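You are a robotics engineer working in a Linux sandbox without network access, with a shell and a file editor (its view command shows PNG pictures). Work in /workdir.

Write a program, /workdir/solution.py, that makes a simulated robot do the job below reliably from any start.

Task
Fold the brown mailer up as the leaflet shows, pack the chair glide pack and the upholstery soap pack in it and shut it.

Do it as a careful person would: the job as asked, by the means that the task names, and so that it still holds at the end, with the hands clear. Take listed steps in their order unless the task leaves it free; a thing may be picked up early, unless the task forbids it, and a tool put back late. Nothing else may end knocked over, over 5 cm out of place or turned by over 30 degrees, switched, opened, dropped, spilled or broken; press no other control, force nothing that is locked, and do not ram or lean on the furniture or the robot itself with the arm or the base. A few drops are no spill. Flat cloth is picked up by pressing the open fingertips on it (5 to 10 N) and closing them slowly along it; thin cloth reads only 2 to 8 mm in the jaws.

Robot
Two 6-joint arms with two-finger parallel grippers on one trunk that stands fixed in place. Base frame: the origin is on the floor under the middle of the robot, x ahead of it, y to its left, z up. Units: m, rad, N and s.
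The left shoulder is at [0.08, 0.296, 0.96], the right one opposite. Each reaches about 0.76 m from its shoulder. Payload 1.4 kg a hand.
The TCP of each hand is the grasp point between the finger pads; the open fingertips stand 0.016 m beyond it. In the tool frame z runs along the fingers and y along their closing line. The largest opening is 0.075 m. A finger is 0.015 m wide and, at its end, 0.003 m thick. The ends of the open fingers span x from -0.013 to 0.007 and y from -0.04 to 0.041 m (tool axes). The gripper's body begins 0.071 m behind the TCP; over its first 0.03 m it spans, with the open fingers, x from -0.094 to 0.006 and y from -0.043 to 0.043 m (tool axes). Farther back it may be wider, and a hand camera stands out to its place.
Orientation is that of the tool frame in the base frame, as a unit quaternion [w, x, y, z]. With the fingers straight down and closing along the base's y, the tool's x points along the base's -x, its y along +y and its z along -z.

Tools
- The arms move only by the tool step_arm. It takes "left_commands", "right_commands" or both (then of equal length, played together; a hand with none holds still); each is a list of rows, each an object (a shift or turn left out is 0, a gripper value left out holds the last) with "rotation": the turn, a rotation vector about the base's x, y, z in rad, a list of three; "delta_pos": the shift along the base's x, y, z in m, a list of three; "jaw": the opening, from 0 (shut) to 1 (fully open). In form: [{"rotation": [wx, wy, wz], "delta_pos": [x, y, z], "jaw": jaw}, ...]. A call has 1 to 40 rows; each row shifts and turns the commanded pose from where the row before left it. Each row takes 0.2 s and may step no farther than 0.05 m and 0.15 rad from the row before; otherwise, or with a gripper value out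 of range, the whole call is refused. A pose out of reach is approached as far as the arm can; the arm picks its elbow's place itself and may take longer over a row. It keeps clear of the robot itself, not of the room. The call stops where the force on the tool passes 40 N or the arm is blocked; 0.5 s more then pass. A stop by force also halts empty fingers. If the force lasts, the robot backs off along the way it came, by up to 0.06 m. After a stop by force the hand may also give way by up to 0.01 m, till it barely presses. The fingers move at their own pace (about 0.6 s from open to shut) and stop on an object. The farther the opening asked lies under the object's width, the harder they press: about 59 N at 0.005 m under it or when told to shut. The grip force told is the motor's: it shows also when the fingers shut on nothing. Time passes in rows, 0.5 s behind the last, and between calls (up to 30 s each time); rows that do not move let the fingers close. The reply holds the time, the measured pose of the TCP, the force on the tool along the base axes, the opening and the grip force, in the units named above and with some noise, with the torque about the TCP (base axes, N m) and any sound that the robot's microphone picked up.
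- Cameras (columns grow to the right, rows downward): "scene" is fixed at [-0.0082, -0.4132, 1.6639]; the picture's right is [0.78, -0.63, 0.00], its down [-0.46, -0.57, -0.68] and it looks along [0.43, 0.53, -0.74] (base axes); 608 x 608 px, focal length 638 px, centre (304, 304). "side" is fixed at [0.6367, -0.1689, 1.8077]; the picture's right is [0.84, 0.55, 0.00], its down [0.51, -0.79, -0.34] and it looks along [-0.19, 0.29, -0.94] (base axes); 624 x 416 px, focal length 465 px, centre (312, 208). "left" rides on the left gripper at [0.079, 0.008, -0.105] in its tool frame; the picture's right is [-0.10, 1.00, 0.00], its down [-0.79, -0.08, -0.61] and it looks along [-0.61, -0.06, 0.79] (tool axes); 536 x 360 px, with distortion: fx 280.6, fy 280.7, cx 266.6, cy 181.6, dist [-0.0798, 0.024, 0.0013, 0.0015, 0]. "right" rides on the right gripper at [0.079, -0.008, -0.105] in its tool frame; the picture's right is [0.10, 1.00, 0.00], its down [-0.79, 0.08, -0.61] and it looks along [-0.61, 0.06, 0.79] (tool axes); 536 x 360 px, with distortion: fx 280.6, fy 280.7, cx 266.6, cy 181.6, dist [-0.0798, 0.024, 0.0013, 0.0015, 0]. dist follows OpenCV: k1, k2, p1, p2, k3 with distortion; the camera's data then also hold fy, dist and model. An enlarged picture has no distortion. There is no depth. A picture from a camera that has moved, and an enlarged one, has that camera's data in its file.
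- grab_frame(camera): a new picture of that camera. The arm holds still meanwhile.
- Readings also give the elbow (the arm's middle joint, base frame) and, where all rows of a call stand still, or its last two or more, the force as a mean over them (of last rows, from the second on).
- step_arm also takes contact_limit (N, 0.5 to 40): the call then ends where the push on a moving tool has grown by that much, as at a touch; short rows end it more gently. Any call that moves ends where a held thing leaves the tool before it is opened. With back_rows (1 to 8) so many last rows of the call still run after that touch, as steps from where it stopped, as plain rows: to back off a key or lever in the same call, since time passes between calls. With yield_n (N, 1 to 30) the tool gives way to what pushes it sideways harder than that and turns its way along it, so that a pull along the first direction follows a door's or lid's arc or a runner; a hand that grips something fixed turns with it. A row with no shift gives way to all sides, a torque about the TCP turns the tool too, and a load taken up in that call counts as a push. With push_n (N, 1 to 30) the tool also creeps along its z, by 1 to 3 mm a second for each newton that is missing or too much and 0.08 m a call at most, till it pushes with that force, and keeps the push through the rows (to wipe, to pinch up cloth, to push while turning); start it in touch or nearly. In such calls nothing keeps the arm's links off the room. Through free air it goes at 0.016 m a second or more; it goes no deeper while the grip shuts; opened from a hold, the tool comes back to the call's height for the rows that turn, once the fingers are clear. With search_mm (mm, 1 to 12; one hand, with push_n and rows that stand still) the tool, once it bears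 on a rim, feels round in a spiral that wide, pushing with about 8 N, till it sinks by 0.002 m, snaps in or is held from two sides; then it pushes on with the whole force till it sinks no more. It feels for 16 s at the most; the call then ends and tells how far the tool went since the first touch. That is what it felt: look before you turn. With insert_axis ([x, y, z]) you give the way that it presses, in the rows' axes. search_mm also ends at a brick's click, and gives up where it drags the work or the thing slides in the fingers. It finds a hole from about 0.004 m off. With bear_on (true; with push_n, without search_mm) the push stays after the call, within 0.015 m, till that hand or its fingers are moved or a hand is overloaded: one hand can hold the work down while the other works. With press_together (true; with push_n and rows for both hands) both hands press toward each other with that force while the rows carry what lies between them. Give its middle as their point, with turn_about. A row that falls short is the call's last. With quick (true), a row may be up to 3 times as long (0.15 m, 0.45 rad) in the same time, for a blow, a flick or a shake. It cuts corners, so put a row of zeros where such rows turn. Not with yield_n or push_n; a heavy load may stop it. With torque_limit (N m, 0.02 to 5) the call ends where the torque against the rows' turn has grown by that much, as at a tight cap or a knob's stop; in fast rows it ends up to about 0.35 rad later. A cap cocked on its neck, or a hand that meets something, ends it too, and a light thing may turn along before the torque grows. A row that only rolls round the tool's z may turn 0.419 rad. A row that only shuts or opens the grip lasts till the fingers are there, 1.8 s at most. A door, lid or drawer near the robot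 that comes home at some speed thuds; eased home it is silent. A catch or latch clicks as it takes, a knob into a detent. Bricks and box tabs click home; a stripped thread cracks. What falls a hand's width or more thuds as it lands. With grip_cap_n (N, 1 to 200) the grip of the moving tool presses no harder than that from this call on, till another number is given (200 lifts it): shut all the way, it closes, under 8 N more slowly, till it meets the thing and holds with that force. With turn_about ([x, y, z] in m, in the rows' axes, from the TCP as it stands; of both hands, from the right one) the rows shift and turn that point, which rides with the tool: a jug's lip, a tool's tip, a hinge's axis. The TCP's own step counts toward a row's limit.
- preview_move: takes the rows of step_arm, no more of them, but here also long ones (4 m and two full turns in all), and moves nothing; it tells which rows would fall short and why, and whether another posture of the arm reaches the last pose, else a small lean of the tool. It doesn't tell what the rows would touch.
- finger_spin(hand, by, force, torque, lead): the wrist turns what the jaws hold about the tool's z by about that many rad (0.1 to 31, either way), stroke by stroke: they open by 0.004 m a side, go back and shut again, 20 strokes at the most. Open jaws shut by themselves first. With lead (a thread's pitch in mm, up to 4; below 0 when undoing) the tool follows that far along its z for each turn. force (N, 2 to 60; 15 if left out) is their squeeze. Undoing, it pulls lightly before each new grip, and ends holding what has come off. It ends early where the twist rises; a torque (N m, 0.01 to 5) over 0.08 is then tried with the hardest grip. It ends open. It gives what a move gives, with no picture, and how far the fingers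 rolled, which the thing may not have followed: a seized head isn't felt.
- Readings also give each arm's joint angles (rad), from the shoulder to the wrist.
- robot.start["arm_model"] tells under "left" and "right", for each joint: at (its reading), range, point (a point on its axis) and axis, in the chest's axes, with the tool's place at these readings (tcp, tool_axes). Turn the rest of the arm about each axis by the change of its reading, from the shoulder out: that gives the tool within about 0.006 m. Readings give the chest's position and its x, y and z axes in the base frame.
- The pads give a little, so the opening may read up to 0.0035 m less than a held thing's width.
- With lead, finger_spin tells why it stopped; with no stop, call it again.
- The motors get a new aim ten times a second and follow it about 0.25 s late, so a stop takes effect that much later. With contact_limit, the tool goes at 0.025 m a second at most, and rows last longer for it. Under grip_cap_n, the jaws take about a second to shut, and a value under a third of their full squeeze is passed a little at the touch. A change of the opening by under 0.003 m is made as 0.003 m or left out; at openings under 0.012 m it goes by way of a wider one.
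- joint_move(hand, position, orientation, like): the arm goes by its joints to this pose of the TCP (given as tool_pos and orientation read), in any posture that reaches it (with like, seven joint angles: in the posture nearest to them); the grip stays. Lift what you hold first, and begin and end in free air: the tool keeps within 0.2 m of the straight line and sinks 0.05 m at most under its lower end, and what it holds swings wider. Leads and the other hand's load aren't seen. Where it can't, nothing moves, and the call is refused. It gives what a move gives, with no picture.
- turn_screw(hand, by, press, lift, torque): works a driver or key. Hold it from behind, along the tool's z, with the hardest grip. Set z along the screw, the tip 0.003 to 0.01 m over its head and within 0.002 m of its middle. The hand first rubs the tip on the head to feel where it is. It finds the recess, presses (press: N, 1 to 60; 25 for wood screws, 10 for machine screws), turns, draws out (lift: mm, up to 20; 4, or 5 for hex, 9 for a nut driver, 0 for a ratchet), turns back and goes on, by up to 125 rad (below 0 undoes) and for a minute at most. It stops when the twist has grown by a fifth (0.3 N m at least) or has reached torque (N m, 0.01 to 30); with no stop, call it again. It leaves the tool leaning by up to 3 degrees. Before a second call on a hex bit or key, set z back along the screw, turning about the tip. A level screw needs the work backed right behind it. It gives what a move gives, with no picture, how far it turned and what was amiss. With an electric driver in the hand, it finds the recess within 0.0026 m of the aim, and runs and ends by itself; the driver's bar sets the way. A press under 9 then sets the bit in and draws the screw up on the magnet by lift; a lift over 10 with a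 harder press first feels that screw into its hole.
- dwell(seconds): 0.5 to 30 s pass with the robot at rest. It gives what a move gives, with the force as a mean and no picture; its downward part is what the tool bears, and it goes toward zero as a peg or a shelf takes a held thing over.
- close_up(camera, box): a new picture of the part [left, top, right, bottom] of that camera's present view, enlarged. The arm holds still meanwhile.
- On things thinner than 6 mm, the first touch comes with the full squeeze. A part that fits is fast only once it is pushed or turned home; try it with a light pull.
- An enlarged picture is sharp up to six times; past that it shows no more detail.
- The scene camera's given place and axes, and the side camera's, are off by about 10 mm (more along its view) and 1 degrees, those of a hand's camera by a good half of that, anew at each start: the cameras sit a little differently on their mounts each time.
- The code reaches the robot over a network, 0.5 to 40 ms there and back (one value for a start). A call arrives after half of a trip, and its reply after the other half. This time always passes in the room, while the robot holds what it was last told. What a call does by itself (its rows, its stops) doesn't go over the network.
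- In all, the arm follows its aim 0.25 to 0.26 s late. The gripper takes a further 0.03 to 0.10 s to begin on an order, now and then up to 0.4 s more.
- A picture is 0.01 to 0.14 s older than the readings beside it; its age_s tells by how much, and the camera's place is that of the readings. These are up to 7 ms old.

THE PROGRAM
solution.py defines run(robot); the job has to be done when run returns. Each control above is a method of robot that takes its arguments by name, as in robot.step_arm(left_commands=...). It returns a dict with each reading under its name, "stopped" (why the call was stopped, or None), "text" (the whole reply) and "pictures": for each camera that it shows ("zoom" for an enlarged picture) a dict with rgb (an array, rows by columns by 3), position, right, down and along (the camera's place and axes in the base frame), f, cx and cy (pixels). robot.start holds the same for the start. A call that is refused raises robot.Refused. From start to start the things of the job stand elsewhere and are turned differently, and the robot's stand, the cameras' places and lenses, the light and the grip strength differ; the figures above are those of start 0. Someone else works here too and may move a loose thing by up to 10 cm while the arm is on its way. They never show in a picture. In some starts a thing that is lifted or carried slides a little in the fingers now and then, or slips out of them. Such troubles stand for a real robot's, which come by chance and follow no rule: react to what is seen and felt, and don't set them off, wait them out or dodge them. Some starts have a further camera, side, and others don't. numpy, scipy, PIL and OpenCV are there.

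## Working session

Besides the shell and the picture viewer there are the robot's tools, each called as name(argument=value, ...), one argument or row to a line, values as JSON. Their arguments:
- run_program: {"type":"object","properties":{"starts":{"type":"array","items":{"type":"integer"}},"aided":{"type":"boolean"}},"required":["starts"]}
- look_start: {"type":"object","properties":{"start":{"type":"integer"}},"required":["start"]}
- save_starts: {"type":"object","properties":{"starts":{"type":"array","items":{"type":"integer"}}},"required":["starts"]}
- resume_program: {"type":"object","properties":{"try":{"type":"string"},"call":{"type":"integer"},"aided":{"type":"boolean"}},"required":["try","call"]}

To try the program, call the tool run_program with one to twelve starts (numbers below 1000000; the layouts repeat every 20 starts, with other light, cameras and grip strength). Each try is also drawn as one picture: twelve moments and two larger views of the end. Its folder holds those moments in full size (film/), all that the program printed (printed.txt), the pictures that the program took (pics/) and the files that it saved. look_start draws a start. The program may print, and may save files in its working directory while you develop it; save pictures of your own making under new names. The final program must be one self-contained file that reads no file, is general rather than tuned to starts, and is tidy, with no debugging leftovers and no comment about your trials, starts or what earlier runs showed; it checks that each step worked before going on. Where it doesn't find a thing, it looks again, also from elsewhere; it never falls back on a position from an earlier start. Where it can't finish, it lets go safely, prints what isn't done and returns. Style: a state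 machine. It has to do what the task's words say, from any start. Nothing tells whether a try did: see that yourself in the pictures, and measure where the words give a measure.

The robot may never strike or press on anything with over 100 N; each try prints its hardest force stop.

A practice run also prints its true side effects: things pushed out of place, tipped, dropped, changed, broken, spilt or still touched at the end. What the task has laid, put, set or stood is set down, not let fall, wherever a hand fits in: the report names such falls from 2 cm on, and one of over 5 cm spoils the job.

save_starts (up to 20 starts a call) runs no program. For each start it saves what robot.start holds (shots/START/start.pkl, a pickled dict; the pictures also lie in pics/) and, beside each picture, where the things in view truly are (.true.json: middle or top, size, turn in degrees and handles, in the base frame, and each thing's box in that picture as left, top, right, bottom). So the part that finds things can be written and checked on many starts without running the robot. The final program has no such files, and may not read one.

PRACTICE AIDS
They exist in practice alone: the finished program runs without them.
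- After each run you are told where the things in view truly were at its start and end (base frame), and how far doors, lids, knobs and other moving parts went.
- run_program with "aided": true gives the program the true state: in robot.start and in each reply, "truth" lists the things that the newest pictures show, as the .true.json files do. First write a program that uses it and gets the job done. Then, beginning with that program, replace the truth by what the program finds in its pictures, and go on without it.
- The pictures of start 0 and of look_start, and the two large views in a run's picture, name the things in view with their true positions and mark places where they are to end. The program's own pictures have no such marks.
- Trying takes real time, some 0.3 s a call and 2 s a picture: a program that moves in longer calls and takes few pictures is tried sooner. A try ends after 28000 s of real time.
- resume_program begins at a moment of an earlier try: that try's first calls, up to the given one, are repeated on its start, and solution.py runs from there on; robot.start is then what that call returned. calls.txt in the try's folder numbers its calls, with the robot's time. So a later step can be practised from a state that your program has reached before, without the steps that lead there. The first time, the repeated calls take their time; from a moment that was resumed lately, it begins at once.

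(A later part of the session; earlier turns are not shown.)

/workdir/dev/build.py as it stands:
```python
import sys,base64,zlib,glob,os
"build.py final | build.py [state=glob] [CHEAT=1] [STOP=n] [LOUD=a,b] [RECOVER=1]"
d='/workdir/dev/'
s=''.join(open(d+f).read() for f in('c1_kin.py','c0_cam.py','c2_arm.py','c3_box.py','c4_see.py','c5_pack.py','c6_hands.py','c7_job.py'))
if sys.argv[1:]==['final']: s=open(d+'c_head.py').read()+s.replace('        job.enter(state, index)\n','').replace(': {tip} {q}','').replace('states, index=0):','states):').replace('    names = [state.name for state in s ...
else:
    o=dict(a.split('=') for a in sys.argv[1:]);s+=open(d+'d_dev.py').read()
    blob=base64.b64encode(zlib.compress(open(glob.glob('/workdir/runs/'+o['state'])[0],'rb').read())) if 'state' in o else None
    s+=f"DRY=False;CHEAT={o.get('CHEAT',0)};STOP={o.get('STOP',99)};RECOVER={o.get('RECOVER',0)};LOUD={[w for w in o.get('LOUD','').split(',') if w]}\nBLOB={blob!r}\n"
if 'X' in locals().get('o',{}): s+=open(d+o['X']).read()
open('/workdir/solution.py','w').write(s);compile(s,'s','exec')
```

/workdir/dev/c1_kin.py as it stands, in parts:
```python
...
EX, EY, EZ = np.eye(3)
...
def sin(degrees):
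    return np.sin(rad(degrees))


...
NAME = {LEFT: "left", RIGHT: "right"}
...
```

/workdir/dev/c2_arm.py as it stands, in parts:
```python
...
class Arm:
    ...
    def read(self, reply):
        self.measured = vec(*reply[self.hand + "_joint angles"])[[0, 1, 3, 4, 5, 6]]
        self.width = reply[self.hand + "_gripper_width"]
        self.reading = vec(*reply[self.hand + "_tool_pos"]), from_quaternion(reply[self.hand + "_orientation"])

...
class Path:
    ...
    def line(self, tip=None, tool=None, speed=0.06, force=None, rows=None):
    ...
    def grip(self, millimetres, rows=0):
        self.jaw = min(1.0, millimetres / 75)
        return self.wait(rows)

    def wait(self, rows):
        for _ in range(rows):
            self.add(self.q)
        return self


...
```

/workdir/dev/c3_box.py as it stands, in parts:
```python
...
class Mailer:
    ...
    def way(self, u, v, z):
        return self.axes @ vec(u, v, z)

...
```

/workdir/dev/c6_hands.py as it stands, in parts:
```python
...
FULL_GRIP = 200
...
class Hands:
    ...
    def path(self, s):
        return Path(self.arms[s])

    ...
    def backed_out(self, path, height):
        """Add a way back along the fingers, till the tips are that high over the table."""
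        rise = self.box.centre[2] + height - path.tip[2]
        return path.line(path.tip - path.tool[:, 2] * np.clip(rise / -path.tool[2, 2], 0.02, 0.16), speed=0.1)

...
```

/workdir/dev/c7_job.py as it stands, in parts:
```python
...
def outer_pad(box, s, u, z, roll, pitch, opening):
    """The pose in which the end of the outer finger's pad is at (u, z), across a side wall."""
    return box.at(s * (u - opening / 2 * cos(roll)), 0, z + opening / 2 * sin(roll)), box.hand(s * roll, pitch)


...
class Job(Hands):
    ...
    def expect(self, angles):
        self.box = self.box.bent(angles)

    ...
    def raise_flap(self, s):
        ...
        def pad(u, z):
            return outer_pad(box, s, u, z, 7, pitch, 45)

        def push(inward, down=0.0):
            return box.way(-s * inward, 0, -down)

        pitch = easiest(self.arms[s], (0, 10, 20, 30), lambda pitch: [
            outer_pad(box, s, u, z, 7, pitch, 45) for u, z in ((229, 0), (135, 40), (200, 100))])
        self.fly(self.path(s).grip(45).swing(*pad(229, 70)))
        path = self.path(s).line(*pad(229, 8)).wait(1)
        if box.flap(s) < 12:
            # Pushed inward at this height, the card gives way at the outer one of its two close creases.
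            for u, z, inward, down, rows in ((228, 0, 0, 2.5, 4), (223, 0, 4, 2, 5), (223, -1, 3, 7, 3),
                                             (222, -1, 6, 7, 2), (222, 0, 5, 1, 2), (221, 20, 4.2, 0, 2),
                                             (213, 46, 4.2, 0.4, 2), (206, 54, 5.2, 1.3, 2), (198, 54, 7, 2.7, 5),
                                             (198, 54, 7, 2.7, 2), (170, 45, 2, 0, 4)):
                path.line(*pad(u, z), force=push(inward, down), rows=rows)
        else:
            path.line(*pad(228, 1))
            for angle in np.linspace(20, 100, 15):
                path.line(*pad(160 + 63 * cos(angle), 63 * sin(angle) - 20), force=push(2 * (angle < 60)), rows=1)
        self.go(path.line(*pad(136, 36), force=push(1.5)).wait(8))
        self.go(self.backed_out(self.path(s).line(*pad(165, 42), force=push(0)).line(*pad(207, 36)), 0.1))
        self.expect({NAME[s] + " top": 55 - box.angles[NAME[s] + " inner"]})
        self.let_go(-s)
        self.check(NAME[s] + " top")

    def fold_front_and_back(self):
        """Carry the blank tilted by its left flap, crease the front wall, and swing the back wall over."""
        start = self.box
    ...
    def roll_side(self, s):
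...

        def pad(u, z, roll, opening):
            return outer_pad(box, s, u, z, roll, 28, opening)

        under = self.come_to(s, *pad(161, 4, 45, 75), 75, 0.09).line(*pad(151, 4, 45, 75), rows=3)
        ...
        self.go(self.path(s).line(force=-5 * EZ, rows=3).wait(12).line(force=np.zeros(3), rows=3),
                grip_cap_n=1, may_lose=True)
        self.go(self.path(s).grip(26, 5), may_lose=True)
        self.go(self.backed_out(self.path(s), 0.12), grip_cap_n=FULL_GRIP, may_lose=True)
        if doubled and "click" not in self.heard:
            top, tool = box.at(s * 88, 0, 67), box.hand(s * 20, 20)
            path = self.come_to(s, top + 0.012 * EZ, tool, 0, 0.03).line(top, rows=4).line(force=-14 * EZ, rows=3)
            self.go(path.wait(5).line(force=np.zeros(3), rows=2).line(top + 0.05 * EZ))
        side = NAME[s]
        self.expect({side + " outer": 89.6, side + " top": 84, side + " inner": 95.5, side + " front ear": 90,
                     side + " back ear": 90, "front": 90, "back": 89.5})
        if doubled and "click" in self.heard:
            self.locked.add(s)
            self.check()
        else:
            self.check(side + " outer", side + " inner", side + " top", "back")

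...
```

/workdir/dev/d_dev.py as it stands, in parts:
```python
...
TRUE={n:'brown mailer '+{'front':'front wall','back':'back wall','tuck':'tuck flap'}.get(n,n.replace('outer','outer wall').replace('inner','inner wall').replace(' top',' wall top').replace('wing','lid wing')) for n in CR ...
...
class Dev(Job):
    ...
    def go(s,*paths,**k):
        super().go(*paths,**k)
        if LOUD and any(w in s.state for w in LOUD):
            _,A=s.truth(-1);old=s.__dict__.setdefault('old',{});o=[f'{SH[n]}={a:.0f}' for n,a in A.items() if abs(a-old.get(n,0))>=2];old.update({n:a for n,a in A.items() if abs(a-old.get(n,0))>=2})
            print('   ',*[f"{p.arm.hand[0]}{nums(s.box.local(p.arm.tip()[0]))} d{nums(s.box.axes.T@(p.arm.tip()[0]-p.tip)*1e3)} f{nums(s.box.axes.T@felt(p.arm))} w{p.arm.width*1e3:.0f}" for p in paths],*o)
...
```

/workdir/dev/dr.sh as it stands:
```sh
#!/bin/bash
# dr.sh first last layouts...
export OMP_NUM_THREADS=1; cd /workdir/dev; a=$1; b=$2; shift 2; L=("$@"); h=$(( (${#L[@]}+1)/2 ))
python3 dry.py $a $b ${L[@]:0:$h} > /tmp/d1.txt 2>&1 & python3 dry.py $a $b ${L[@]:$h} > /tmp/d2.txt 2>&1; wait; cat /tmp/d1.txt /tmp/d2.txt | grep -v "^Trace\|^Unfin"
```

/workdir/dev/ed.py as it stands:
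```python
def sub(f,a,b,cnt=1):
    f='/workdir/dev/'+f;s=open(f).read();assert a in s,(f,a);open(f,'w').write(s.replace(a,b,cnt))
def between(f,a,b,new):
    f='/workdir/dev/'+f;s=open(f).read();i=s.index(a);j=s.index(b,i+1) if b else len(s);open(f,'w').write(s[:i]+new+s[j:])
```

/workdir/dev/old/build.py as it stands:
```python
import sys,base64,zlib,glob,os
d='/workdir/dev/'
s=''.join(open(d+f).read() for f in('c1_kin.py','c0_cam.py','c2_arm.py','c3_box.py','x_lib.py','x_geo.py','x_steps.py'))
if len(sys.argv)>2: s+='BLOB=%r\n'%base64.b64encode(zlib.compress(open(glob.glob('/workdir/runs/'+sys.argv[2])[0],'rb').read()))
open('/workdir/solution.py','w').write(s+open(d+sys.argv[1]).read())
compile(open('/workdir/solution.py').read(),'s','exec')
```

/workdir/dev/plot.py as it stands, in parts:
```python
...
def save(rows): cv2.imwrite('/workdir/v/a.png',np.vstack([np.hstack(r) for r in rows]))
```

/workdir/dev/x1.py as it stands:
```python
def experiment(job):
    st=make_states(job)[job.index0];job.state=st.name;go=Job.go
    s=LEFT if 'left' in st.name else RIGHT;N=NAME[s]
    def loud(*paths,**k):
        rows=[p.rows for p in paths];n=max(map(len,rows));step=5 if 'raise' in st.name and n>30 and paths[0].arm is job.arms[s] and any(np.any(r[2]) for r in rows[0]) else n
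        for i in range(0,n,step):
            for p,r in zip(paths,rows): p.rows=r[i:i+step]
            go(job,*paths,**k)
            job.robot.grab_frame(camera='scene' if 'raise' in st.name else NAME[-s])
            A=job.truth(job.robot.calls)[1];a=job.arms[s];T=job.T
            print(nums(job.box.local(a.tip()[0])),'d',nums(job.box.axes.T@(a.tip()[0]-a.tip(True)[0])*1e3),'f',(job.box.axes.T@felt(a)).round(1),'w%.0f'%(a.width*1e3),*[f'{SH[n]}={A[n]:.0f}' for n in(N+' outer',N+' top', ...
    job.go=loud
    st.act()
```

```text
truly, parts that move: brown mailer front wall turns from 90 (shut) to 0 (open) degrees: 0 at the start, 0 to 91.2 on the way, 90 at the end; brown mailer back wall turns from 90 (shut) to 0 (open) degrees: -0 at the start, -0.4 to 140 on the way, 90.1 at the end; brown mailer left outer wall turns from 90 (shut) to 0 (open) degrees: -0 at the start, -0.1 to 89.9 on the way, 89.6 at the end; brown mailer left front ear turns from 90 (shut) to 0 (open) degrees: -0 at the start, -0 to 165.9 on the way, 89.5 at the end; brown mailer right outer wall turns from 90 (shut) to 0 (open) degrees: -0 at the start, -0.7 to 90.5 on the way, 89.6 at the end; brown mailer right front ear turns from 90 (shut) to 0 (open) degrees: -0 at the start, -0 to 159.4 on the way, 89.5 at the end; brown mailer left back ear turns from 90 (shut) to 0 (open) degrees: 0 at the start, -8 to 158.4 on the way, 89.7 at the end; brown mailer left wall top turns from 90 (shut) to 0 (open) degrees: 0 at the start, -0.3 to 156.7 on the way, 86 at the end
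110 | err(1,0)y0.2 rt:94 ri:4
[16] lock the right wall call 243 t787
  stop stopped in row 6 (right hand): the held thing left the tool; the commanded pose is now the
  heard click, click
  look47 237/279 moved(2,5)y0.1 L=1 | err(-0,0)y0.4 
[17] pack the chair glide pack call 259 t827
  look50 503/596 moved(-2,5)y-1.3  | err(-1,1)y0.1 
  pack [ 0.592 -0.184] -98 fit0.99 32 err(-0,8,0) y3
  pack [ 0.587 -0.181] -101 fit0.97 32 err(-2,2,0) y-1
  inside True fit0.93 (-40,2,12) y92  true(-43,4,12) y91
  look56 511/588 moved(0,1)y-0.0  | err(1,0)y0.1 
[18] pack the upholstery soap pack call 284 t886
  pack [ 0.454 -0.123] -69 fit0.87 32 err(-1,4,0) y2
  pack [ 0.451 -0.124] -71 fit0.86 32 err(-1,1,0) y-1
  inside True fit0.95 (25,2,12) y92  true(23,2,12) y92
  look62 502/585 moved(-0,0)y-0.0  | err(1,0)y0.1 
[19] fold the left wing call 302 t930
  pinch 8.8 (-0,-2,-1)
  look63 276/358 moved(6,3)y-1.6  | err(2,-2)y-0.4 tilt1 
  look64 288/388 moved(1,-1)y-0.1 lw=88 | err(3,-2)y-0.4 lw:89
[20] fold the tuck flap call 316 t981
  look65 512/630 moved(-2,2)y0.3  | err(1,0)y-0.1 
  pinch 8.8 (-1,-1,-1)
  look66 234/309 moved(-0,-2)y0.7  | err(-2,-4)y0.5 tilt2 lw:83
  pinch 2.0 (1,1,-0)
  look67 259/311 moved(-5,0)y0.0 T=56 | err(-3,-3)y0.5 tilt1 lw:83
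[21] fold the right wing call 335 t1046
  look68 271/331 moved(-1,0)y0.9 rw=94 | err(-2,-3)y0.4 tilt1 rw:90 lw:83
[22] shut the lid call 343 t1080
  look69 529/646 moved(1,2)y-0.8  | err(-1,-0)y0.6 
  stop stopped in row 4 (left hand): the held thing left the tool; the commanded pose is now the 
  look70 LOST  | err(-14,-59)y-91.4 tilt46 L:18 T:5
shut the lid: the mailer was not seen where it should be
  look71 LOST  | err(-17,-34)y-64.6 L:27 T:23 rw:90 lw:88
the mailer was not seen where it should be
a place is out of the right hand's reach: [0.636 0.137 0.876] None
a place is out of the right hand's reach: [0.635 0.188 0.876] None
recover: the mailer was lost from sight
a place is out of the right hand's reach: [0.635 0.191 0.876] None
a place is out of the right hand's reach: [0.635 0.191 0.876] None
a place is out of the right hand's reach: [0.635 0.191 0.876] None
recover: the mailer was lost from sight
a place is out of the right hand's reach: [0.635 0.195 0.876] None
a place is out of the right hand's reach: [0.635 0.188 0.876] None
a place is out of the right hand's reach: [0.635 0.191 0.876] None
recover: the mailer was lost from sight
RESULT ['shut the lid']
end L:27 T:23 rw:90 lw:88
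calls 426 t1273 real 1482

start 37: the program ran to its end; ended at 835 s after 253 calls; force stops 0; side effects: none; picture: runs/095_start37/film.png
truly, at the start (base frame, m): brown mailer middle [0.331, 0.293, 0.741], turned -73.0 degrees; chair glide pack middle [0.559, -0.031, 0.749], turned -140.0 degrees; brown mailer inside top [0.334, 0.294, 0.743], turned -73.0 degrees; upholstery soap pack middle [0.54, -0.196, 0.749], turned -91.0 degrees; brown mailer front wall middle [0.247, 0.267, 0.741], turned to 0.0 degrees (shut 90.0, open 0.0); brown mailer right front ear middle [0.282, 0.157, 0.741], turned to -0.0 degrees (shut 90.0, open 0.0); brown mailer left front ear middle [0.214, 0.377, 0.741], turned to -0.0 degrees (shut 90.0, open 0.0); brown mailer right outer wall middle [0.368, 0.174, 0.741], turned to -0.0 degrees (shut 90.0, open 0.0); brown mailer back wall middle [0.415, 0.319, 0.741], turned to -0.0 degrees (shut 90.0, open 0.0); brown mailer left outer wall middle [0.293, 0.412, 0.741], turned to -0.0 degrees (shut 90.0, open 0.0); brown mailer right wall top middle [0.378, 0.14, 0.741], turned to 0.0 degrees (shut 90.0, open 0.0); brown mailer left wall top middle [0.283, 0.445, 0.741], turned to 0.0 degrees (shut 90.0, open 0.0); brown mailer right back ear middle [0.448, 0.209, 0.741], turned to 0.0 degrees (shut 90.0, open 0.0); brown mailer left back ear middle [0.379, 0.428, 0.741], turned to 0.0 degrees (shut 90.0, open 0.0); brown mailer right inner wall middle [0.389, 0.108, 0.741], turned to 0.0 degrees (shut 90.0, open 0.0); brown mailer left inner wall middle [0.273, 0.478, 0.741], turned to 0.0 degrees (shut 90.0, open 0.0)
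truly, at the end (base frame, m): brown mailer middle [0.463, 0.28, 0.781], turned -79.0 degrees; chair glide pack middle [0.559, -0.031, 0.749], turned -140.0 degrees; brown mailer inside top [0.467, 0.281, 0.78], turned -79.0 degrees; upholstery soap pack middle [0.54, -0.196, 0.749], turned -91.0 degrees; brown mailer right inner wall middle [0.52, 0.117, 0.808], turned to 4.2 degrees (shut 90.0, open 0.0); brown mailer right front ear middle [0.448, 0.16, 0.852], turned to 1.3 degrees (shut 90.0, open 0.0); brown mailer right wall top middle [0.496, 0.126, 0.785], turned to 63.2 degrees (shut 90.0, open 0.0); brown mailer left wall top middle [0.475, 0.418, 0.818], turned to 29.6 degrees (shut 90.0, open 0.0); brown mailer right outer wall middle [0.487, 0.157, 0.783], turned to 1.1 degrees (shut 90.0, open 0.0); brown mailer left inner wall middle [0.489, 0.392, 0.827], turned to 80.8 degrees (shut 90.0, open 0.0); brown mailer left outer wall middle [0.459, 0.395, 0.798], turned to 51.0 degrees (shut 90.0, open 0.0); teal lint roller middle [0.45, 0.605, 0.832], turned -90.0 degrees; brown mailer right back ear middle [0.551, 0.18, 0.754], turned to -0.3 degrees (shut 90.0, open 0.0); brown mailer left lid wing middle [0.589, 0.411, 0.788], turned to 0.0 degrees (shut 90.0, open 0.0); brown mailer left front ear middle [0.434, 0.366, 0.85], turned to 90.2 degrees (shut 90.0, open 0.0); click-on cap middle [0.54, 0.585, 0.746], turned -90.0 degrees
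truly, parts that move: brown mailer front wall turns from 90 (shut) to 0 (open) degrees: 0 at the start, 0 to 88.1 on the way, 48.5 at the end; brown mailer right front ear turns from 90 (shut) to 0 (open) degrees: -0 at the start, -0 to 1.5 on the way, 1.3 at the end; brown mailer left front ear turns from 90 (shut) to 0 (open) degrees: -0 at the start, -0 to 169.4 on the way, 90.2 at the end; brown mailer right outer wall turns from 90 (shut) to 0 (open) degrees: -0 at the start, -0 to 2.5 on the way, 1.1 at the end; brown mailer back wall turns from 90 (shut) to 0 (open) degrees: -0 at the start, -0.7 to 140.2 on the way, 74.5 at the end; brown mailer left outer wall turns from 90 (shut) to 0 (open) degrees: -0 at the start, -3.7 to 90.6 on the way, 51 at the end; brown mailer right wall top turns from 90 (shut) to 0 (open) degrees: 0 at the start, 0 to 121.5 on the way, 63.2 at the end; brown mailer left wall top turns from 90 (shut) to 0 (open) degrees: 0 at the start, 0 to 59.4 on the way, 29.6 at the end
 lt=48 li=13 | err(1,-0)y-0.3 rt:64 ri:4 lbe:91 lw:0 lt:13 li:54
[8] fold the left front ear call 142 t452
  pinch 2.5 (-16,10,21)
  look35 310/354 moved(-5,14)y-0.8 B=66 lt=38 li=22 | err(2,-2)y-0.6 rt:63 ri:4 lt:13 li:54
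  look36 324/368 moved(-1,-0)y0.3 lfe=105 | err(1,-1)y-0.2 rt:63 ri:4 lfe:102 lt:13 li:54
[9] fold the left flap call 157 t507
  look37 311/374 moved(0,-1)y-0.2 lo=-6 lt=45 li=70 | err(1,-2)y-0.5 rt:63 ri:4 lo:-0 lt:16 li:88
[10] stand the back wall up for the left wall call 165 t540
  look38 296/364 moved(1,1)y-0.3 B=82 lw=-5 lo=-1 lt=22 li=85 | err(2,-2)y-0.8 B:82 rt:63 ri:4 lt:16
[11] lock the left wall call 172 t563
  stop stopped in row 6 (left hand): the held thing left the tool; the commanded pose is now the 
  look39 241/311 moved(2,2)y1.0 B=88 L=-11 rbe=-6 rw=-4 lw=-9 lo=48 lt=104 li=13 | err(4,-2)y-0.8 B:82 rbe:-1 rt:63 ri:4 lw:0 lo:52 lt:31 li:87
[11] lock the left wall call 190 t624
  stop stopped in row 3 (left hand): the held thing left the tool; the commanded pose is now the 
  look40 LOST  | err(19,-0)y-1.8 tilt6 B:79 rbe:-1 rt:63 ri:4 lw:0 lo:52 lt:30 li:83
lock the left wall: the mailer was not seen where it should be
a place is out of the right hand's reach: [0.557 0.116 0.875] None
a place is out of the right hand's reach: [0.717 0.202 0.875] None
  look41 LOST  | err(-6,85)y-7.8 tilt45 rfe:1 rbe:-0 ro:1 rt:63 ri:4 lfe:90 lbe:85 lw:0 lo:51 lt:30 li:81
the mailer was not seen where it should be
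recover: the mailer was lost from sight
a place is out of the right hand's reach: [0.628 0.133 0.875] None
a place is out of the right hand's reach: [0.701 0.178 0.875] None
  look42 LOST  | err(-10,82)y-11.1 tilt45 rfe:1 rbe:-0 ro:1 rt:63 ri:4 lfe:90 lw:0 lo:51 lt:30 li:81
the mailer was not seen where it should be
recover: the mailer was lost from sight
a place is out of the right hand's reach: [0.628 0.133 0.875] None
a place is out of the right hand's reach: [0.7   0.188 0.875] None
  look43 LOST  | err(-10,86)y-7.8 tilt45 rfe:1 rbe:-0 ro:1 rt:63 ri:4 lfe:90 lw:0 lo:51 lt:30 li:81
the mailer was not seen where it should be
recover: the mailer was lost from sight
RESULT ['lock the left wall', 'fold the right back ear', 'fold the right front ear', 'fold the right flap', 'stand the back wall up for the right wall', 'lock the right wall', 'pack the chair glide pack', 'pack the upholstery soap pack', 'fold the left wing', 'fold the tuck flap', 'fold the right wing', 'shut the lid']
end L:1 T:-1 rw:0 lw:0
calls 253 t835 real 1050

start 50: the program ran to its end; ended at 808 s after 247 calls; force stops 0; side effects: mailer front is still touched; picture: runs/095_start50/film.png
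truly, at the start (base frame, m): brown mailer middle [0.357, 0.26, 0.741], turned -91.0 degrees; chair glide pack middle [0.608, -0.143, 0.749], turned 125.0 degrees; brown mailer inside top [0.361, 0.26, 0.743], turned -91.0 degrees; upholstery soap pack middle [0.599, -0.032, 0.749], turned 128.0 degrees; brown mailer front wall middle [0.269, 0.261, 0.741], turned to 0.0 degrees (shut 90.0, open 0.0); brown mailer right front ear middle [0.269, 0.146, 0.741], turned to -0.0 degrees (shut 90.0, open 0.0); brown mailer right outer wall middle [0.355, 0.135, 0.741], turned to -0.0 degrees (shut 90.0, open 0.0); brown mailer back wall middle [0.445, 0.259, 0.741], turned to -0.0 degrees (shut 90.0, open 0.0); brown mailer left front ear middle [0.271, 0.376, 0.741], turned to -0.0 degrees (shut 90.0, open 0.0); brown mailer right wall top middle [0.355, 0.1, 0.741], turned to 0.0 degrees (shut 90.0, open 0.0); brown mailer left outer wall middle [0.358, 0.385, 0.741], turned to -0.0 degrees (shut 90.0, open 0.0); brown mailer right back ear middle [0.442, 0.144, 0.741], turned to 0.0 degrees (shut 90.0, open 0.0); brown mailer right inner wall middle [0.355, 0.066, 0.741], turned to 0.0 degrees (shut 90.0, open 0.0); brown mailer left wall top middle [0.358, 0.42, 0.741], turned to 0.0 degrees (shut 90.0, open 0.0); brown mailer left back ear middle [0.444, 0.374, 0.741], turned to 0.0 degrees (shut 90.0, open 0.0); brown mailer lid middle [0.531, 0.258, 0.741], turned to -0.0 degrees (shut 90.0, open 0.0)
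truly, at the end (base frame, m): brown mailer middle [0.453, 0.213, 0.743], turned -88.0 degrees; chair glide pack middle [0.608, -0.143, 0.749], turned 125.0 degrees; brown mailer inside top [0.457, 0.213, 0.745], turned -88.0 degrees; upholstery soap pack middle [0.599, -0.032, 0.749], turned 128.0 degrees; brown mailer right front ear middle [0.399, 0.096, 0.773], turned to 1.4 degrees (shut 90.0, open 0.0); brown mailer front wall middle [0.394, 0.21, 0.775], turned to 86.0 degrees (shut 90.0, open 0.0); brown mailer right outer wall middle [0.457, 0.088, 0.742], turned to 0.8 degrees (shut 90.0, open 0.0); brown mailer left wall top middle [0.448, 0.345, 0.798], turned to 31.2 degrees (shut 90.0, open 0.0); brown mailer right wall top middle [0.458, 0.055, 0.745], turned to 62.7 degrees (shut 90.0, open 0.0); brown mailer right inner wall middle [0.459, 0.043, 0.778], turned to 7.3 degrees (shut 90.0, open 0.0); brown mailer left inner wall middle [0.45, 0.315, 0.808], turned to 82.7 degrees (shut 90.0, open 0.0); brown mailer right back ear middle [0.519, 0.1, 0.771], turned to -0.4 degrees (shut 90.0, open 0.0); brown mailer back wall middle [0.515, 0.215, 0.774], turned to 80.6 degrees (shut 90.0, open 0.0); brown mailer left lid wing middle [0.526, 0.319, 0.86], turned to 0.0 degrees (shut 90.0, open 0.0); brown mailer left outer wall middle [0.449, 0.325, 0.77], turned to 52.2 degrees (shut 90.0, open 0.0); brown mailer left front ear middle [0.416, 0.301, 0.776], turned to 90.0 degrees (shut 90.0, open 0.0)
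truly, parts that move: brown mailer front wall turns from 90 (shut) to 0 (open) degrees: 0 at the start, 0 to 89.7 on the way, 86 at the end; brown mailer right front ear turns from 90 (shut) to 0 (open) degrees: -0 at the start, -0 to 1.5 on the way, 1.4 at the end; brown mailer right outer wall turns from 90 (shut) to 0 (open) degrees: -0 at the start, -0 to 2.5 on the way, 0.8 at the end; brown mailer back wall turns from 90 (shut) to 0 (open) degrees: -0 at the start, -0.7 to 140.3 on the way, 80.6 at the end; brown mailer left front ear turns from 90 (shut) to 0 (open) degrees: -0 at the start, -0 to 168.8 on the way, 90 at the end; brown mailer right wall top turns from 90 (shut) to 0 (open) degrees: 0 at the start, 0 to 120.2 on the way, 62.7 at the end; brown mailer left outer wall turns from 90 (shut) to 0 (open) degrees: -0 at the start, -0.2 to 90.7 on the way, 52.2 at the end; brown mailer right back ear turns from 90 (shut) to 0 (open) degrees: 0 at the start, -8.6 to 0 on the way, -0.4 at the end
1.0  | err(1,-2)y-0.7 rt:63
[4] make room on the left call 82 t233
  look30 506/532 moved(-8,-1)y-1.1  | err(1,-2)y-0.7 rt:63
[5] raise the left flap call 89 t251
  look31 444/483 moved(0,-0)y0.0 lt=60 li=4 | err(1,-2)y-0.7 rt:63 ri:8 lt:15 li:55
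[6] fold the front and back walls call 101 t283
  pinch 2.1 (-1,1,-0)
  look32 466/512 moved(-3,2)y0.2 F=29 B=79 lt=55 li=10 | err(0,1)y-0.3 lt:14 li:55
[7] fold the left back ear call 123 t381
  look33 423/468 moved(0,-1)y0.2 B=60 rt=73 ri=-1 lbe=99 lw=1 lt=48 li=17 | err(0,-0)y-1.1 rt:63 ri:8 lbe:95 lw:0 lt:14 li:55
[8] fold the left front ear call 135 t430
  pinch 2.4 (-14,9,19)
  look34 347/398 moved(-2,13)y-1.6 B=66 rt=62 ri=8 lt=43 li=23 | err(3,-2)y-0.3 lt:14 li:55
  look35 356/384 moved(-1,-0)y0.4 rt=56 ri=14 lfe=106 lt=34 li=32 | err(2,-3)y-0.9 rfe:1 rt:63 ri:8 lfe:101 lt:14 li:55
[9] fold the left flap call 150 t485
  look36 351/392 moved(-1,1)y0.2 rt=50 ri=19 lt=33 li=74 | err(1,-2)y-0.7 rfe:1 rt:63 ri:8 lt:15 li:87
[10] stand the back wall up for the left wall call 158 t517
  look37 355/420 moved(1,0)y-0.3 B=82 rt=46 ri=24 lt=19 li=86 | err(2,-2)y-0.0 B:82 rfe:1 rt:63 ri:8
[11] lock the left wall call 165 t539
  look38 253/367 moved(2,-1)y0.4 B=82 lo=55 lt=80 li=100 | err(1,-0)y-0.7 B:82 rfe:1 rt:63 ri:8 lo:52 lt:31 li:86
[11] lock the left wall call 182 t595
  look39 257/375 moved(5,3)y-0.4 B=82 rt=38 ri=31 lo=54 lt=78 li=101 | err(1,0)y-0.1 B:82 rfe:1 rt:63 ri:8 lt:32 li:86
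[11] lock the left wall call 199 t657
  stop stopped in row 6 (left hand): the held thing left the tool; the commanded pose is now the 
  look40 246/386 moved(3,6)y-0.0 B=81 lo=69 lt=72 li=121 | err(2,-0)y-0.1 B:82 rfe:1 rt:63 ri:7 lt:32 li:86
[11] lock the left wall call 217 t718
  look41 221/356 moved(0,2)y-0.1 B=80 rt=45 lo=106 lt=101 li=105 | err(2,-1)y-0.2 tilt1 B:81 rfe:1 rt:63 ri:7 lo:52 lt:31 li:83
[11] lock the left wall call 232 t769
  stop stopped in row 27 (left hand): the held thing left the tool; the commanded pose is now the
  look42 225/370 moved(2,5)y-0.3 B=80 rt=51 ri=22 lo=53 lt=96 li=13 | err(2,-0)y-0.5 tilt1 B:81 rfe:1 rt:63 ri:7 lo:52 lt:31 li:83
RESULT ['lock the left wall', 'fold the right back ear', 'fold the right front ear', 'fold the right flap', 'stand the back wall up for the right wall', 'lock the right wall', 'pack the chair glide pack', 'pack the upholstery soap pack', 'fold the left wing', 'fold the tuck flap', 'fold the right wing', 'shut the lid']
end L:0 T:-0 rw:0 lw:0
calls 247 t808 real 1008
```

```bash
cd /workdir/runs; for r in 21 23 29 34 37 50; do echo "== $r"; grep -A1 "raise the" 095_start$r/printed.txt | grep look | cut -c1-120; done; sed -n '/\[6\]/,/\[18\]/p' 095_start23/printed.txt | cut -c1-140 | tail -32
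```

```text
== 21
  look29 525/562 moved(-1,1)y-0.0 rt=63 ri=-6 | err(-1,0)y-0.0 rt:57 ri:4
  look31 510/546 moved(0,0)y0.0 lt=44 li=15 | err(-0,-0)y0.3 rt:56 ri:4 lt:18 li:45
== 23
  look29 472/491 moved(-0,-0)y0.2 rt=60 ri=-4 | err(-1,0)y0.1 rt:58 ri:3
  look31 461/480 moved(0,0)y0.1 lt=16 | err(-1,1)y0.3 ri:2 lt:18
  look32 445/470 moved(0,-0)y-0.1 lt=53 | err(-1,1)y0.3 ri:2 lt:52 li:1
== 29
  look28 514/548 moved(-1,-0)y-0.0 rt=56 | err(-1,-2)y0.2 rt:60
  look31 493/530 moved(1,0)y-0.0 lt=64 | err(0,-0)y0.6 lt:18 li:56
== 34
  look29 446/463 moved(0,0)y0.1 rt=70 | err(0,-1)y0.1 rt:65 ri:4
  look32 423/440 moved(0,0)y0.0 lt=0 | err(0,-0)y0.4 lt:-0
  look33 400/430 moved(1,0)y-0.0 lt=64 li=-5 | err(1,-1)y0.4 lt:59 li:4
== 37
  look29 474/499 moved(-0,0)y-0.0 rt=75 | err(-1,-1)y0.0 rt:65
  look32 442/470 moved(1,0)y0.1 rt=66 ri=7 lt=64 | err(-0,-2)y-0.6 lt:16 li:54
== 50
  look28 491/519 moved(-0,0)y0.1 rt=69 ri=5 | err(-0,-2)y0.1 rt:64
  look31 444/483 moved(0,-0)y0.0 lt=60 li=4 | err(1,-2)y-0.7 rt:63 ri:8 lt:15 li:55
  look37 330/365 moved(1,-0)y0.1 lt=65 li=34 | err(1,-0)y-0.3 rfe:1 lt:94 li:2
[10] stand the back wall up for the left wall call 168 t548
  look38 318/371 moved(1,-0)y-0.3 B=82 lt=61 | err(1,-1)y0.5 B:82 rfe:1 lt:94 li:2
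[11] lock the left wall call 175 t569
  stop stopped in row 6 (left hand): the held thing left the tool; the commanded pose is now the 
  heard click, click
  look39 257/328 moved(-0,3)y-0.6  | err(0,-1)y-0.1 
[12] fold the right back ear call 191 t611
  look40 488/590 moved(-14,10)y0.4  | err(-0,2)y0.3 
  pinch 2.1 (-2,1,-1)
  look41 316/392 moved(3,0)y0.4 rt=50 ri=9 | err(-1,0)y0.4 ri:2
  look42 328/398 moved(-1,0)y0.2 rbe=106 rw=2 | err(-1,0)y0.6 rw:-0 rt:56 ri:2
[13] fold the right front ear call 211 t677
  look43 324/382 moved(-1,-1)y-0.2 rfe=101 rt=54 ri=3 | err(-1,-1)y0.4 rfe:98
[14] fold the right flap call 219 t711
  look44 320/368 moved(-0,0)y-0.1 rt=79 ri=27 | err(-1,-1)y0.2 ri:3
[16] lock the right wall call 227 t744
  heard click, click
  look45 255/288 moved(-3,3)y1.2  | err(-2,0)y0.4 
[17] pack the chair glide pack call 242 t785
  look48 507/603 moved(-1,1)y0.6  | err(-0,1)y0.5 
  pack [ 0.492 -0.337] 158 fit0.74 32 err(-6,-0,0) y3
  pack [ 0.487 -0.337] 154 fit0.95 32 err(-1,2,0) y-1
pack the chair glide pack: the chair glide pack was missed
  look55 490/593 moved(0,-1)y-0.2 L=-1 T=4 rw=1 lw=1 | err(-0,1)y0.3 rw:-0 lw:0
[17] pack the chair glide pack call 266 t842
  inside False fit0.95 (352,59,9) y64  true(423,59,9) y69
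  pack [ 0.489 -0.411] 160 fit0.85 32 err(-2,2,0) y1
  pack [ 0.489 -0.411] 158 fit0.94 32 err(-2,2,0) y-1
  inside True fit0.91 (-36,-1,12) y92  true(-38,-1,12) y93
  look62 518/602 moved(1,1)y0.2  | err(-1,0)y0.4 
[18] pack the upholstery soap pack call 286 t887
```

```bash
cd /workdir/dev; python3 - <<'E'
from ed import sub,between
between('c7_job.py','''        path = self.path(s)
        for roll, opening in ((37, 70)''','''        side = NAME[s]
        self.expect({side + " outer"''','''        path = self.path(s)
        for roll, opening, steep in ((37, 70, 0.2), (29, 64, 0.4), (21, 58, 0.6), (14, 54, 0.8), (9, 50, 1)):
            path.grip(opening).line(*pad(95.5, 50, roll, opening, steep))
        path.wait(3)
        for z, opening, roll, down in ((50, 50, 7, 3), (42, 49, 6, 5), (34, 48, 5, 6), (26, 46, 4, 7),
                                       (19, 44, 3, 7), (13, 42, 2, 6)):
            path.grip(opening).line(*pad(95.5, z - opening * sin(roll), roll, opening, 1),
                                    force=box.way(-s * 1.5, 0, -down), rows=2)
        self.go(path.wait(3), may_lose=True)
        self.heard = ""
        self.go(self.path(s).line(force=-2 * EZ, rows=2).grip(27).line(*pad(95.5, 15, 1, 27, 1), rows=3).wait(1),
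                may_lose=True)
        self.go(self.path(s).grip(0).line(*pad(95.5, 16, 1, 10, 1), force=np.zeros(3), rows=2).wait(6), may_lose=True)
        doubled = 0.006 < self.arms[s].width < 0.012
        # The palm presses on the wall's top, so that the tabs sink into the slots.
        self.go(self.path(s).wait(3).line(*pad(95.5, 12, 1, 10, 1), force=-18 * EZ, rows=6).wait(3),
                grip_cap_n=3, may_lose=True)
        self.go(self.path(s).wait(8).grip(26, 4).line(force=np.zeros(3), rows=4), grip_cap_n=1, may_lose=True)
        self.go(self.backed_out(self.path(s), 0.12), grip_cap_n=FULL_GRIP, may_lose=True)
''')
sub('c7_job.py','''        def pad(u, z, roll, opening):
            return outer_pad(box, s, u, z, roll, 28, opening)
''','''        def pad(u, z, roll, opening, steep=0.0):
            tip, tool = outer_pad(box, s, u, z, roll, 28 + 17 * steep, opening)
            return tip + box.way(0, 0.028 * steep, 0), tool
''')
E
python3 build.py RECOVER=1; ./dr.sh 11 17 10 8 9 3 17 2>&1 | tail -20; python3 - <<'E'
s=open('x1.py').read().replace("A[n]:.0f}' for n in(N+' outer',N+' top',N+' inner')","A[n]:.0f}' for n in(N+' outer',N+' top',N+' inner','front','back')").replace("'z',T['brown mailer']['centre'][2],T[TRUE[N+' top']]['centre'][2],T[TRUE[N+' inner']]['centre'][2],","")
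open('x1.py','w').write(s)
E
python3 build.py state='095_start50/165.state' X=x1.py
```

```text
10 [0.486 0.294] 607 s [11] l:plate=2 
      
8 [0.386 0.146] 599 s [11] l:plate=4 
      
9 [0.534 0.146] 600 s [11] l:plate=4 
      
3 [0.382 0.098] 605 s [11] l:plate=4 
      
17 [0.434 0.294] 601 s [11] l:plate=2 
      
```

```bash
cd /workdir/dev; sed -n 1,/def\ panel_dist/p old/x_geo.py; sed -n 60,140p dry.py; cat dr.sh
```

```text
# ---- clearance checks (dev only)
from scipy.spatial import ConvexHull,cKDTree
def _hull_pts(V,step):
    V=np.array(V,float);h=ConvexHull(V);P=[]
    for a,b,c in V[h.simplices]:
        n=int(max(np.linalg.norm(a-b),np.linalg.norm(a-c),np.linalg.norm(b-c))/step)+1
        P+=[a+(b-a)*i/n+(c-a)*j/n for i in range(n+1) for j in range(n+1-i)]
    P=np.array(P);_,k=np.unique((P/(step*.7)).round(),axis=0,return_index=True);return np.vstack([P[k],V])
def _box(x0,x1,y,z0,z1,step=.012): return _hull_pts([(a,b,c) for a in(x0,x1) for b in(-y,y) for c in(z0,z1)],step)
_G={}
def hand_pts(arm,q,jaw):
    if not _G:
        _G['f']=np.vstack([_hull_pts(F,.005) for F in FING])
        _G['b']=np.vstack([_box(-.094,.006,.043,-.071,-.1),_box(-.085,.0,.06,-.1,-.125),_box(-.078,-.01,.035,-.125,-.2),_box(.06,.1,.024,-.095,-.135),_box(0,.07,.015,-.12,-.14)])
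    p,T=arm.pose_at(q);f=np.vstack([(_G['f']+[0,jaw*.0375,0])*[1,s,1] for s in(1,-1)])
    pts=chain(arm.hand,q)[0];links=np.vstack([np.linspace(pts[i],pts[i+1],10) for i in(1,2,3)])
    return p+f@T.T,p+_G['b']@T.T,links,f[:,2]<0.016-.02
def panel_dist(x,P,ang,name):
    def find(s):
        s.found=True
        s.fly(*(s.path(h).grip(0).travel(*s.standby(h)) for h in s.arms));s.box=Mailer(s.lay['C'],rot_z(rad(s.lay['yaw'])));s.mat=s.true_mat;s.sight_blank(3)
    def sight_blank(s,n):
        for h in s.arms:
            for p in s.viewpoints(h,n): s.fly(s.path(h).travel(*p))
            s.fly(s.path(h).travel(*s.standby(h)))
    def view(s,c): return None
    def lies_inside(s,p,u,roll): s.fly(s.path(RIGHT).line(s.box.at(u,-6,105),s.box.hand(roll,31)).grip(75,2));p.centre=s.box.at(u,0,12);p.yaw=s.box.yaw+HALF_PI;return True
    def turn_pack(s,p):
        print('turn',p.name);super().turn_pack(p);t=s.lay['packs'][p.name];h=arm_root('right')-p.centre;off=np.degrees(wrap(2*(np.arctan2(h[1],h[0])-rad(t['yaw'])))/2);t['yaw']+=np.sign(off)*30
    def measure(s,v,moved,fixed): return s.box.bent({'back':66}) if 'left back ear' in moved else s.box
    def pinch(s,h,*a): s.w=.008 if a[4]=='side wall' else .002;super().pinch(h,*a)
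    def pick(s,p):
        t=s.lay['packs'][p.name];s.w=p.size[1]
        def loc(*a): p.centre,p.yaw=vec(*t['centre']),rad(t['yaw']);return True
        p.locate=loc;p.fit=1;l=super().pick(p);s.W.setdefault(s.i,{})['lean']=-l if l>36 else 99;return l
    def fly(s,*p,**k): s.free=True;super().fly(*p,**k);s.free=False
    def go(s,*paths,**k):
        st={h:(a.q,a.jaw) for h,a in s.arms.items()};n=max(len(p.rows) for p in paths);side={a:h for h,a in s.arms.items()};W=s.W.setdefault(s.i,{})
        for j in list(range(1,n,3))+[n-1] if s.i>=FIRST else():
            for p in paths:
                if p.rows: st[side[p.arm]]=p.rows[min(j,len(p.rows)-1)][:2]
            for key,v in clearance(s,st,[side[p.arm] for p in paths],s.free).items(): W[key]=min(W.get(key,1e9),v)
        super().go(*paths,**k)
    def recover(s): traceback.print_exc(limit=-3);raise Halt
FIRST,LAST=int(sys.argv[1]),int(sys.argv[2])
for n in map(int,sys.argv[3:]):
    m=Mock(n);job=Dry(m);m.job=job;job.lay=LAY[n];job.W={};job.true_mat=job.lay['mat']
    try: work(job,make_states(job))
    except Halt: pass
    print(n,job.true_mat[:2],round(m.t),'s',' '.join(f'[{i}] '+' '.join(f'{k}={v:.0f}' for k,v in W.items() if v<12) for i,W in job.W.items() if min(W.values(),default=99)<12),'\n     ',' '.join(f'{k}={v:.0f}' for k,v in BAD.items()),flush=True);BAD.clear()
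#!/bin/bash
# dr.sh first last layouts...
export OMP_NUM_THREADS=1; cd /workdir/dev; a=$1; b=$2; shift 2; L=("$@"); h=$(( (${#L[@]}+1)/2 ))
python3 dry.py $a $b ${L[@]:0:$h} > /tmp/d1.txt 2>&1 & python3 dry.py $a $b ${L[@]:$h} > /tmp/d2.txt 2>&1; wait; cat /tmp/d1.txt /tmp/d2.txt | grep -v "^Trace\|^Unfin"
```

```bash
cd /workdir/dev; python3 - <<'E'
from ed import sub,between
sub('c7_job.py','''        self.go(self.backed_out(self.path(s), 0.12), grip_cap_n=FULL_GRIP, may_lose=True)
        side = NAME[s]''','''        self.go(self.path(s).line(*pad(95.5, 80, 1, 10, 0.7)).line(*pad(95.5, 120, 1, 10), speed=0.1),
                grip_cap_n=FULL_GRIP, may_lose=True)
        side = NAME[s]''')
E
python3 build.py RECOVER=1; ./dr.sh 11 17 10 8 2>&1 | tail -20; python3 build.py state='095_start50/165.state' X=x1.py
```

```text
10 [0.486 0.294] 601 s  
      
8 [0.386 0.146] 596 s  
      
```

resume_program(
  try="095_start50",
  call=165,
  aided=true,
)

```text
start 50: the program ran to its end; ended at 575 s after 24 calls; force stops 0; side effects: mailer front is still touched; picture: runs/096_start50/film.png
truly, at the start (base frame, m): brown mailer middle [0.357, 0.26, 0.741], turned -91.0 degrees; chair glide pack middle [0.608, -0.143, 0.749], turned 125.0 degrees; brown mailer inside top [0.361, 0.26, 0.743], turned -91.0 degrees; upholstery soap pack middle [0.599, -0.032, 0.749], turned 128.0 degrees; brown mailer front wall middle [0.269, 0.261, 0.741], turned to 0.0 degrees (shut 90.0, open 0.0); brown mailer right front ear middle [0.269, 0.146, 0.741], turned to -0.0 degrees (shut 90.0, open 0.0); brown mailer right outer wall middle [0.355, 0.135, 0.741], turned to -0.0 degrees (shut 90.0, open 0.0); brown mailer back wall middle [0.445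, 0.259, 0.741], turned to -0.0 degrees (shut 90.0, open 0.0); brown mailer left front ear middle [0.271, 0.376, 0.741], turned to -0.0 degrees (shut 90.0, open 0.0); brown mailer right wall top middle [0.355, 0.1, 0.741], turned to 0.0 degrees (shut 90.0, open 0.0); brown mailer left outer wall middle [0.358, 0.385, 0.741], turned to -0.0 degrees (shut 90.0, open 0.0); brown mailer right back ear middle [0.442, 0.144, 0.741], turned to 0.0 degrees (shut 90.0, open 0.0); brown mailer right inner wall middle [0.355, 0.066, 0.741], turned to 0.0 degrees (shut 90.0, open 0.0); brown mailer left wall top middle [0.358, 0.42, 0.741], turned to 0.0 degrees (shut 90.0, open 0.0); brown mailer left back ear middle [0.444, 0.374, 0.741], turned to 0.0 degrees (shut 90.0, open 0.0); brown mailer lid middle [0.531, 0.258, 0.741], turned to -0.0 degrees (shut 90.0, open 0.0)
truly, at the end (base frame, m): brown mailer middle [0.442, 0.221, 0.741], turned -88.0 degrees; chair glide pack middle [0.608, -0.143, 0.749], turned 125.0 degrees; brown mailer inside top [0.446, 0.221, 0.743], turned -88.0 degrees; upholstery soap pack middle [0.599, -0.032, 0.749], turned 128.0 degrees; brown mailer right front ear middle [0.389, 0.104, 0.772], turned to 1.0 degrees (shut 90.0, open 0.0); brown mailer front wall middle [0.385, 0.219, 0.773], turned to 87.8 degrees (shut 90.0, open 0.0); brown mailer right outer wall middle [0.447, 0.096, 0.742], turned to 0.8 degrees (shut 90.0, open 0.0); brown mailer left wall top middle [0.438, 0.354, 0.794], turned to 32.6 degrees (shut 90.0, open 0.0); brown mailer right wall top middle [0.448, 0.063, 0.746], turned to 62.9 degrees (shut 90.0, open 0.0); brown mailer right inner wall middle [0.448, 0.052, 0.778], turned to 7.6 degrees (shut 90.0, open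 0.0); brown mailer left inner wall middle [0.439, 0.324, 0.805], turned to 82.0 degrees (shut 90.0, open 0.0); brown mailer right back ear middle [0.508, 0.108, 0.771], turned to -1.0 degrees (shut 90.0, open 0.0); brown mailer back wall middle [0.504, 0.223, 0.773], turned to 81.5 degrees (shut 90.0, open 0.0); brown mailer left lid wing middle [0.512, 0.328, 0.859], turned to 0.0 degrees (shut 90.0, open 0.0); brown mailer left front ear middle [0.407, 0.31, 0.773], turned to 89.5 degrees (shut 90.0, open 0.0); brown mailer left outer wall middle [0.439, 0.334, 0.766], turned to 51.5 degrees (shut 90.0, open 0.0)
truly, parts that move: brown mailer front wall turns from 90 (shut) to 0 (open) degrees: 0 at the start, 0 to 89.1 on the way, 87.8 at the end; brown mailer right front ear turns from 90 (shut) to 0 (open) degrees: -0 at the start, -0 to 1.4 on the way, 1 at the end; brown mailer right outer wall turns from 90 (shut) to 0 (open) degrees: -0 at the start, -0 to 2.4 on the way, 0.8 at the end; brown mailer back wall turns from 90 (shut) to 0 (open) degrees: -0 at the start, -0.7 to 140.3 on the way, 81.5 at the end; brown mailer left front ear turns from 90 (shut) to 0 (open) degrees: -0 at the start, -0 to 168.8 on the way, 89.5 at the end; brown mailer right wall top turns from 90 (shut) to 0 (open) degrees: 0 at the start, 0 to 120.2 on the way, 62.9 at the end; brown mailer left outer wall turns from 90 (shut) to 0 (open) degrees: -0 at the start, -0.2 to 90.7 on the way, 51.5 at the end; brown mailer right back ear turns from 90 (shut) to 0 (open) degrees: 0 at the start, -8.6 to 0 on the way, -1 at the end
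(-188,-40,86) d (3,2,-1) f [-1.  -0.9  1.5] w75 lo=0 lt=15 li=87 F=88 B=82 0
(-188,-40,86) d (3,2,-1) f [-1.  -1.   1.5] w75 lo=0 lt=15 li=87 F=87 B=82 2
(-129,3,32) d (-5,3,1) f [ 1.   0.5 -0.7] w75 lo=0 lt=15 li=87 F=87 2
(-70,6,78) d (-1,6,2) f [ 1.1 -1.6  0.3] w75 lo=91 lt=15 li=87 F=89 B=82 0
(-74,15,16) d (1,-13,4) f [  2.8  18.  -27.1] w42 lo=88 lt=31 li=114 F=88 B=82 0
(-80,23,19) d (2,-5,3) f [  0.8  10.  -13.7] w27 lo=90 lt=42 li=119 F=88 B=81 0
(-88,23,19) d (2,-5,3) f [  0.8   8.8 -10.1] w8 lo=90 lt=56 li=123 F=88 B=81 0
(-88,22,16) d (3,-6,4) f [  0.3  10.8 -30.4] w9 lo=90 lt=61 li=118 F=88 B=82 0
(-82,24,18) d (9,-4,6) f [ -0.3  10.2 -11.8] w26 lo=89 lt=66 li=98 F=88 B=82 0
(-88,15,124) d (3,15,4) f [-0.5 -3.2  2.1] w26 lo=52 lt=33 li=82 F=88 0
(-193,-18,136) d (2,2,1) f [-0.6  0.3  0.5] w0 lo=52 lt=33 li=82 F=88 B=82 0
  look38 253/385 moved(3,4)y-0.7 B=81 lo=71 lt=67 li=125 | err(2,-1)y-0.7 B:82 rfe:1 rt:63 ri:8 lo:52 lt:33 li:82
```

```bash
cd /workdir/runs/096_start50; ls pics film | tr '\n' ' '; ls ../095_start50/pics | head -12 | tr '\n' ' '; python3 - <<'E'
from PIL import Image
import glob
f=sorted(glob.glob('pics/*_right.png'));W=Image.new('RGB',(1200,800))
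for k,i in enumerate((4,6,7,8)): W.paste(Image.open(f[i]).crop((60,150,360,350)).resize((600,400),Image.BICUBIC).point(lambda v:min(255,v*1.6)),(k%2*600,k//2*400))
W.save('/workdir/v/a.png')
E
```

```text
film: 00_0s.png 01_39s.png 02_59s.png 03_87s.png 04_119s.png 05_159s.png 06_189s.png 07_236s.png 08_300s.png 09_383s.png 10_475s.png 11_575s.png  pics: 207_right.json 207_right.png 209_right.json 209_right.png 211_right.json 211_right.png 213_right.json 213_right.png 215_right.json 215_right.png 217_right.json 217_right.png 219_right.json 219_right.png 222_right.json 222_right.png 224_right.json 224_right.png 226_right.json 226_right.png 228_right.json 228_right.png 229_left.json 229_left.png 230_right.json 230_right.png 000_left.json 000_left.png 000_right.json 000_right.png 000_scene.json 000_scene.png 000_side.json 000_side.png 002_left.json 002_left.png 005_left.json 005_left.png 
```

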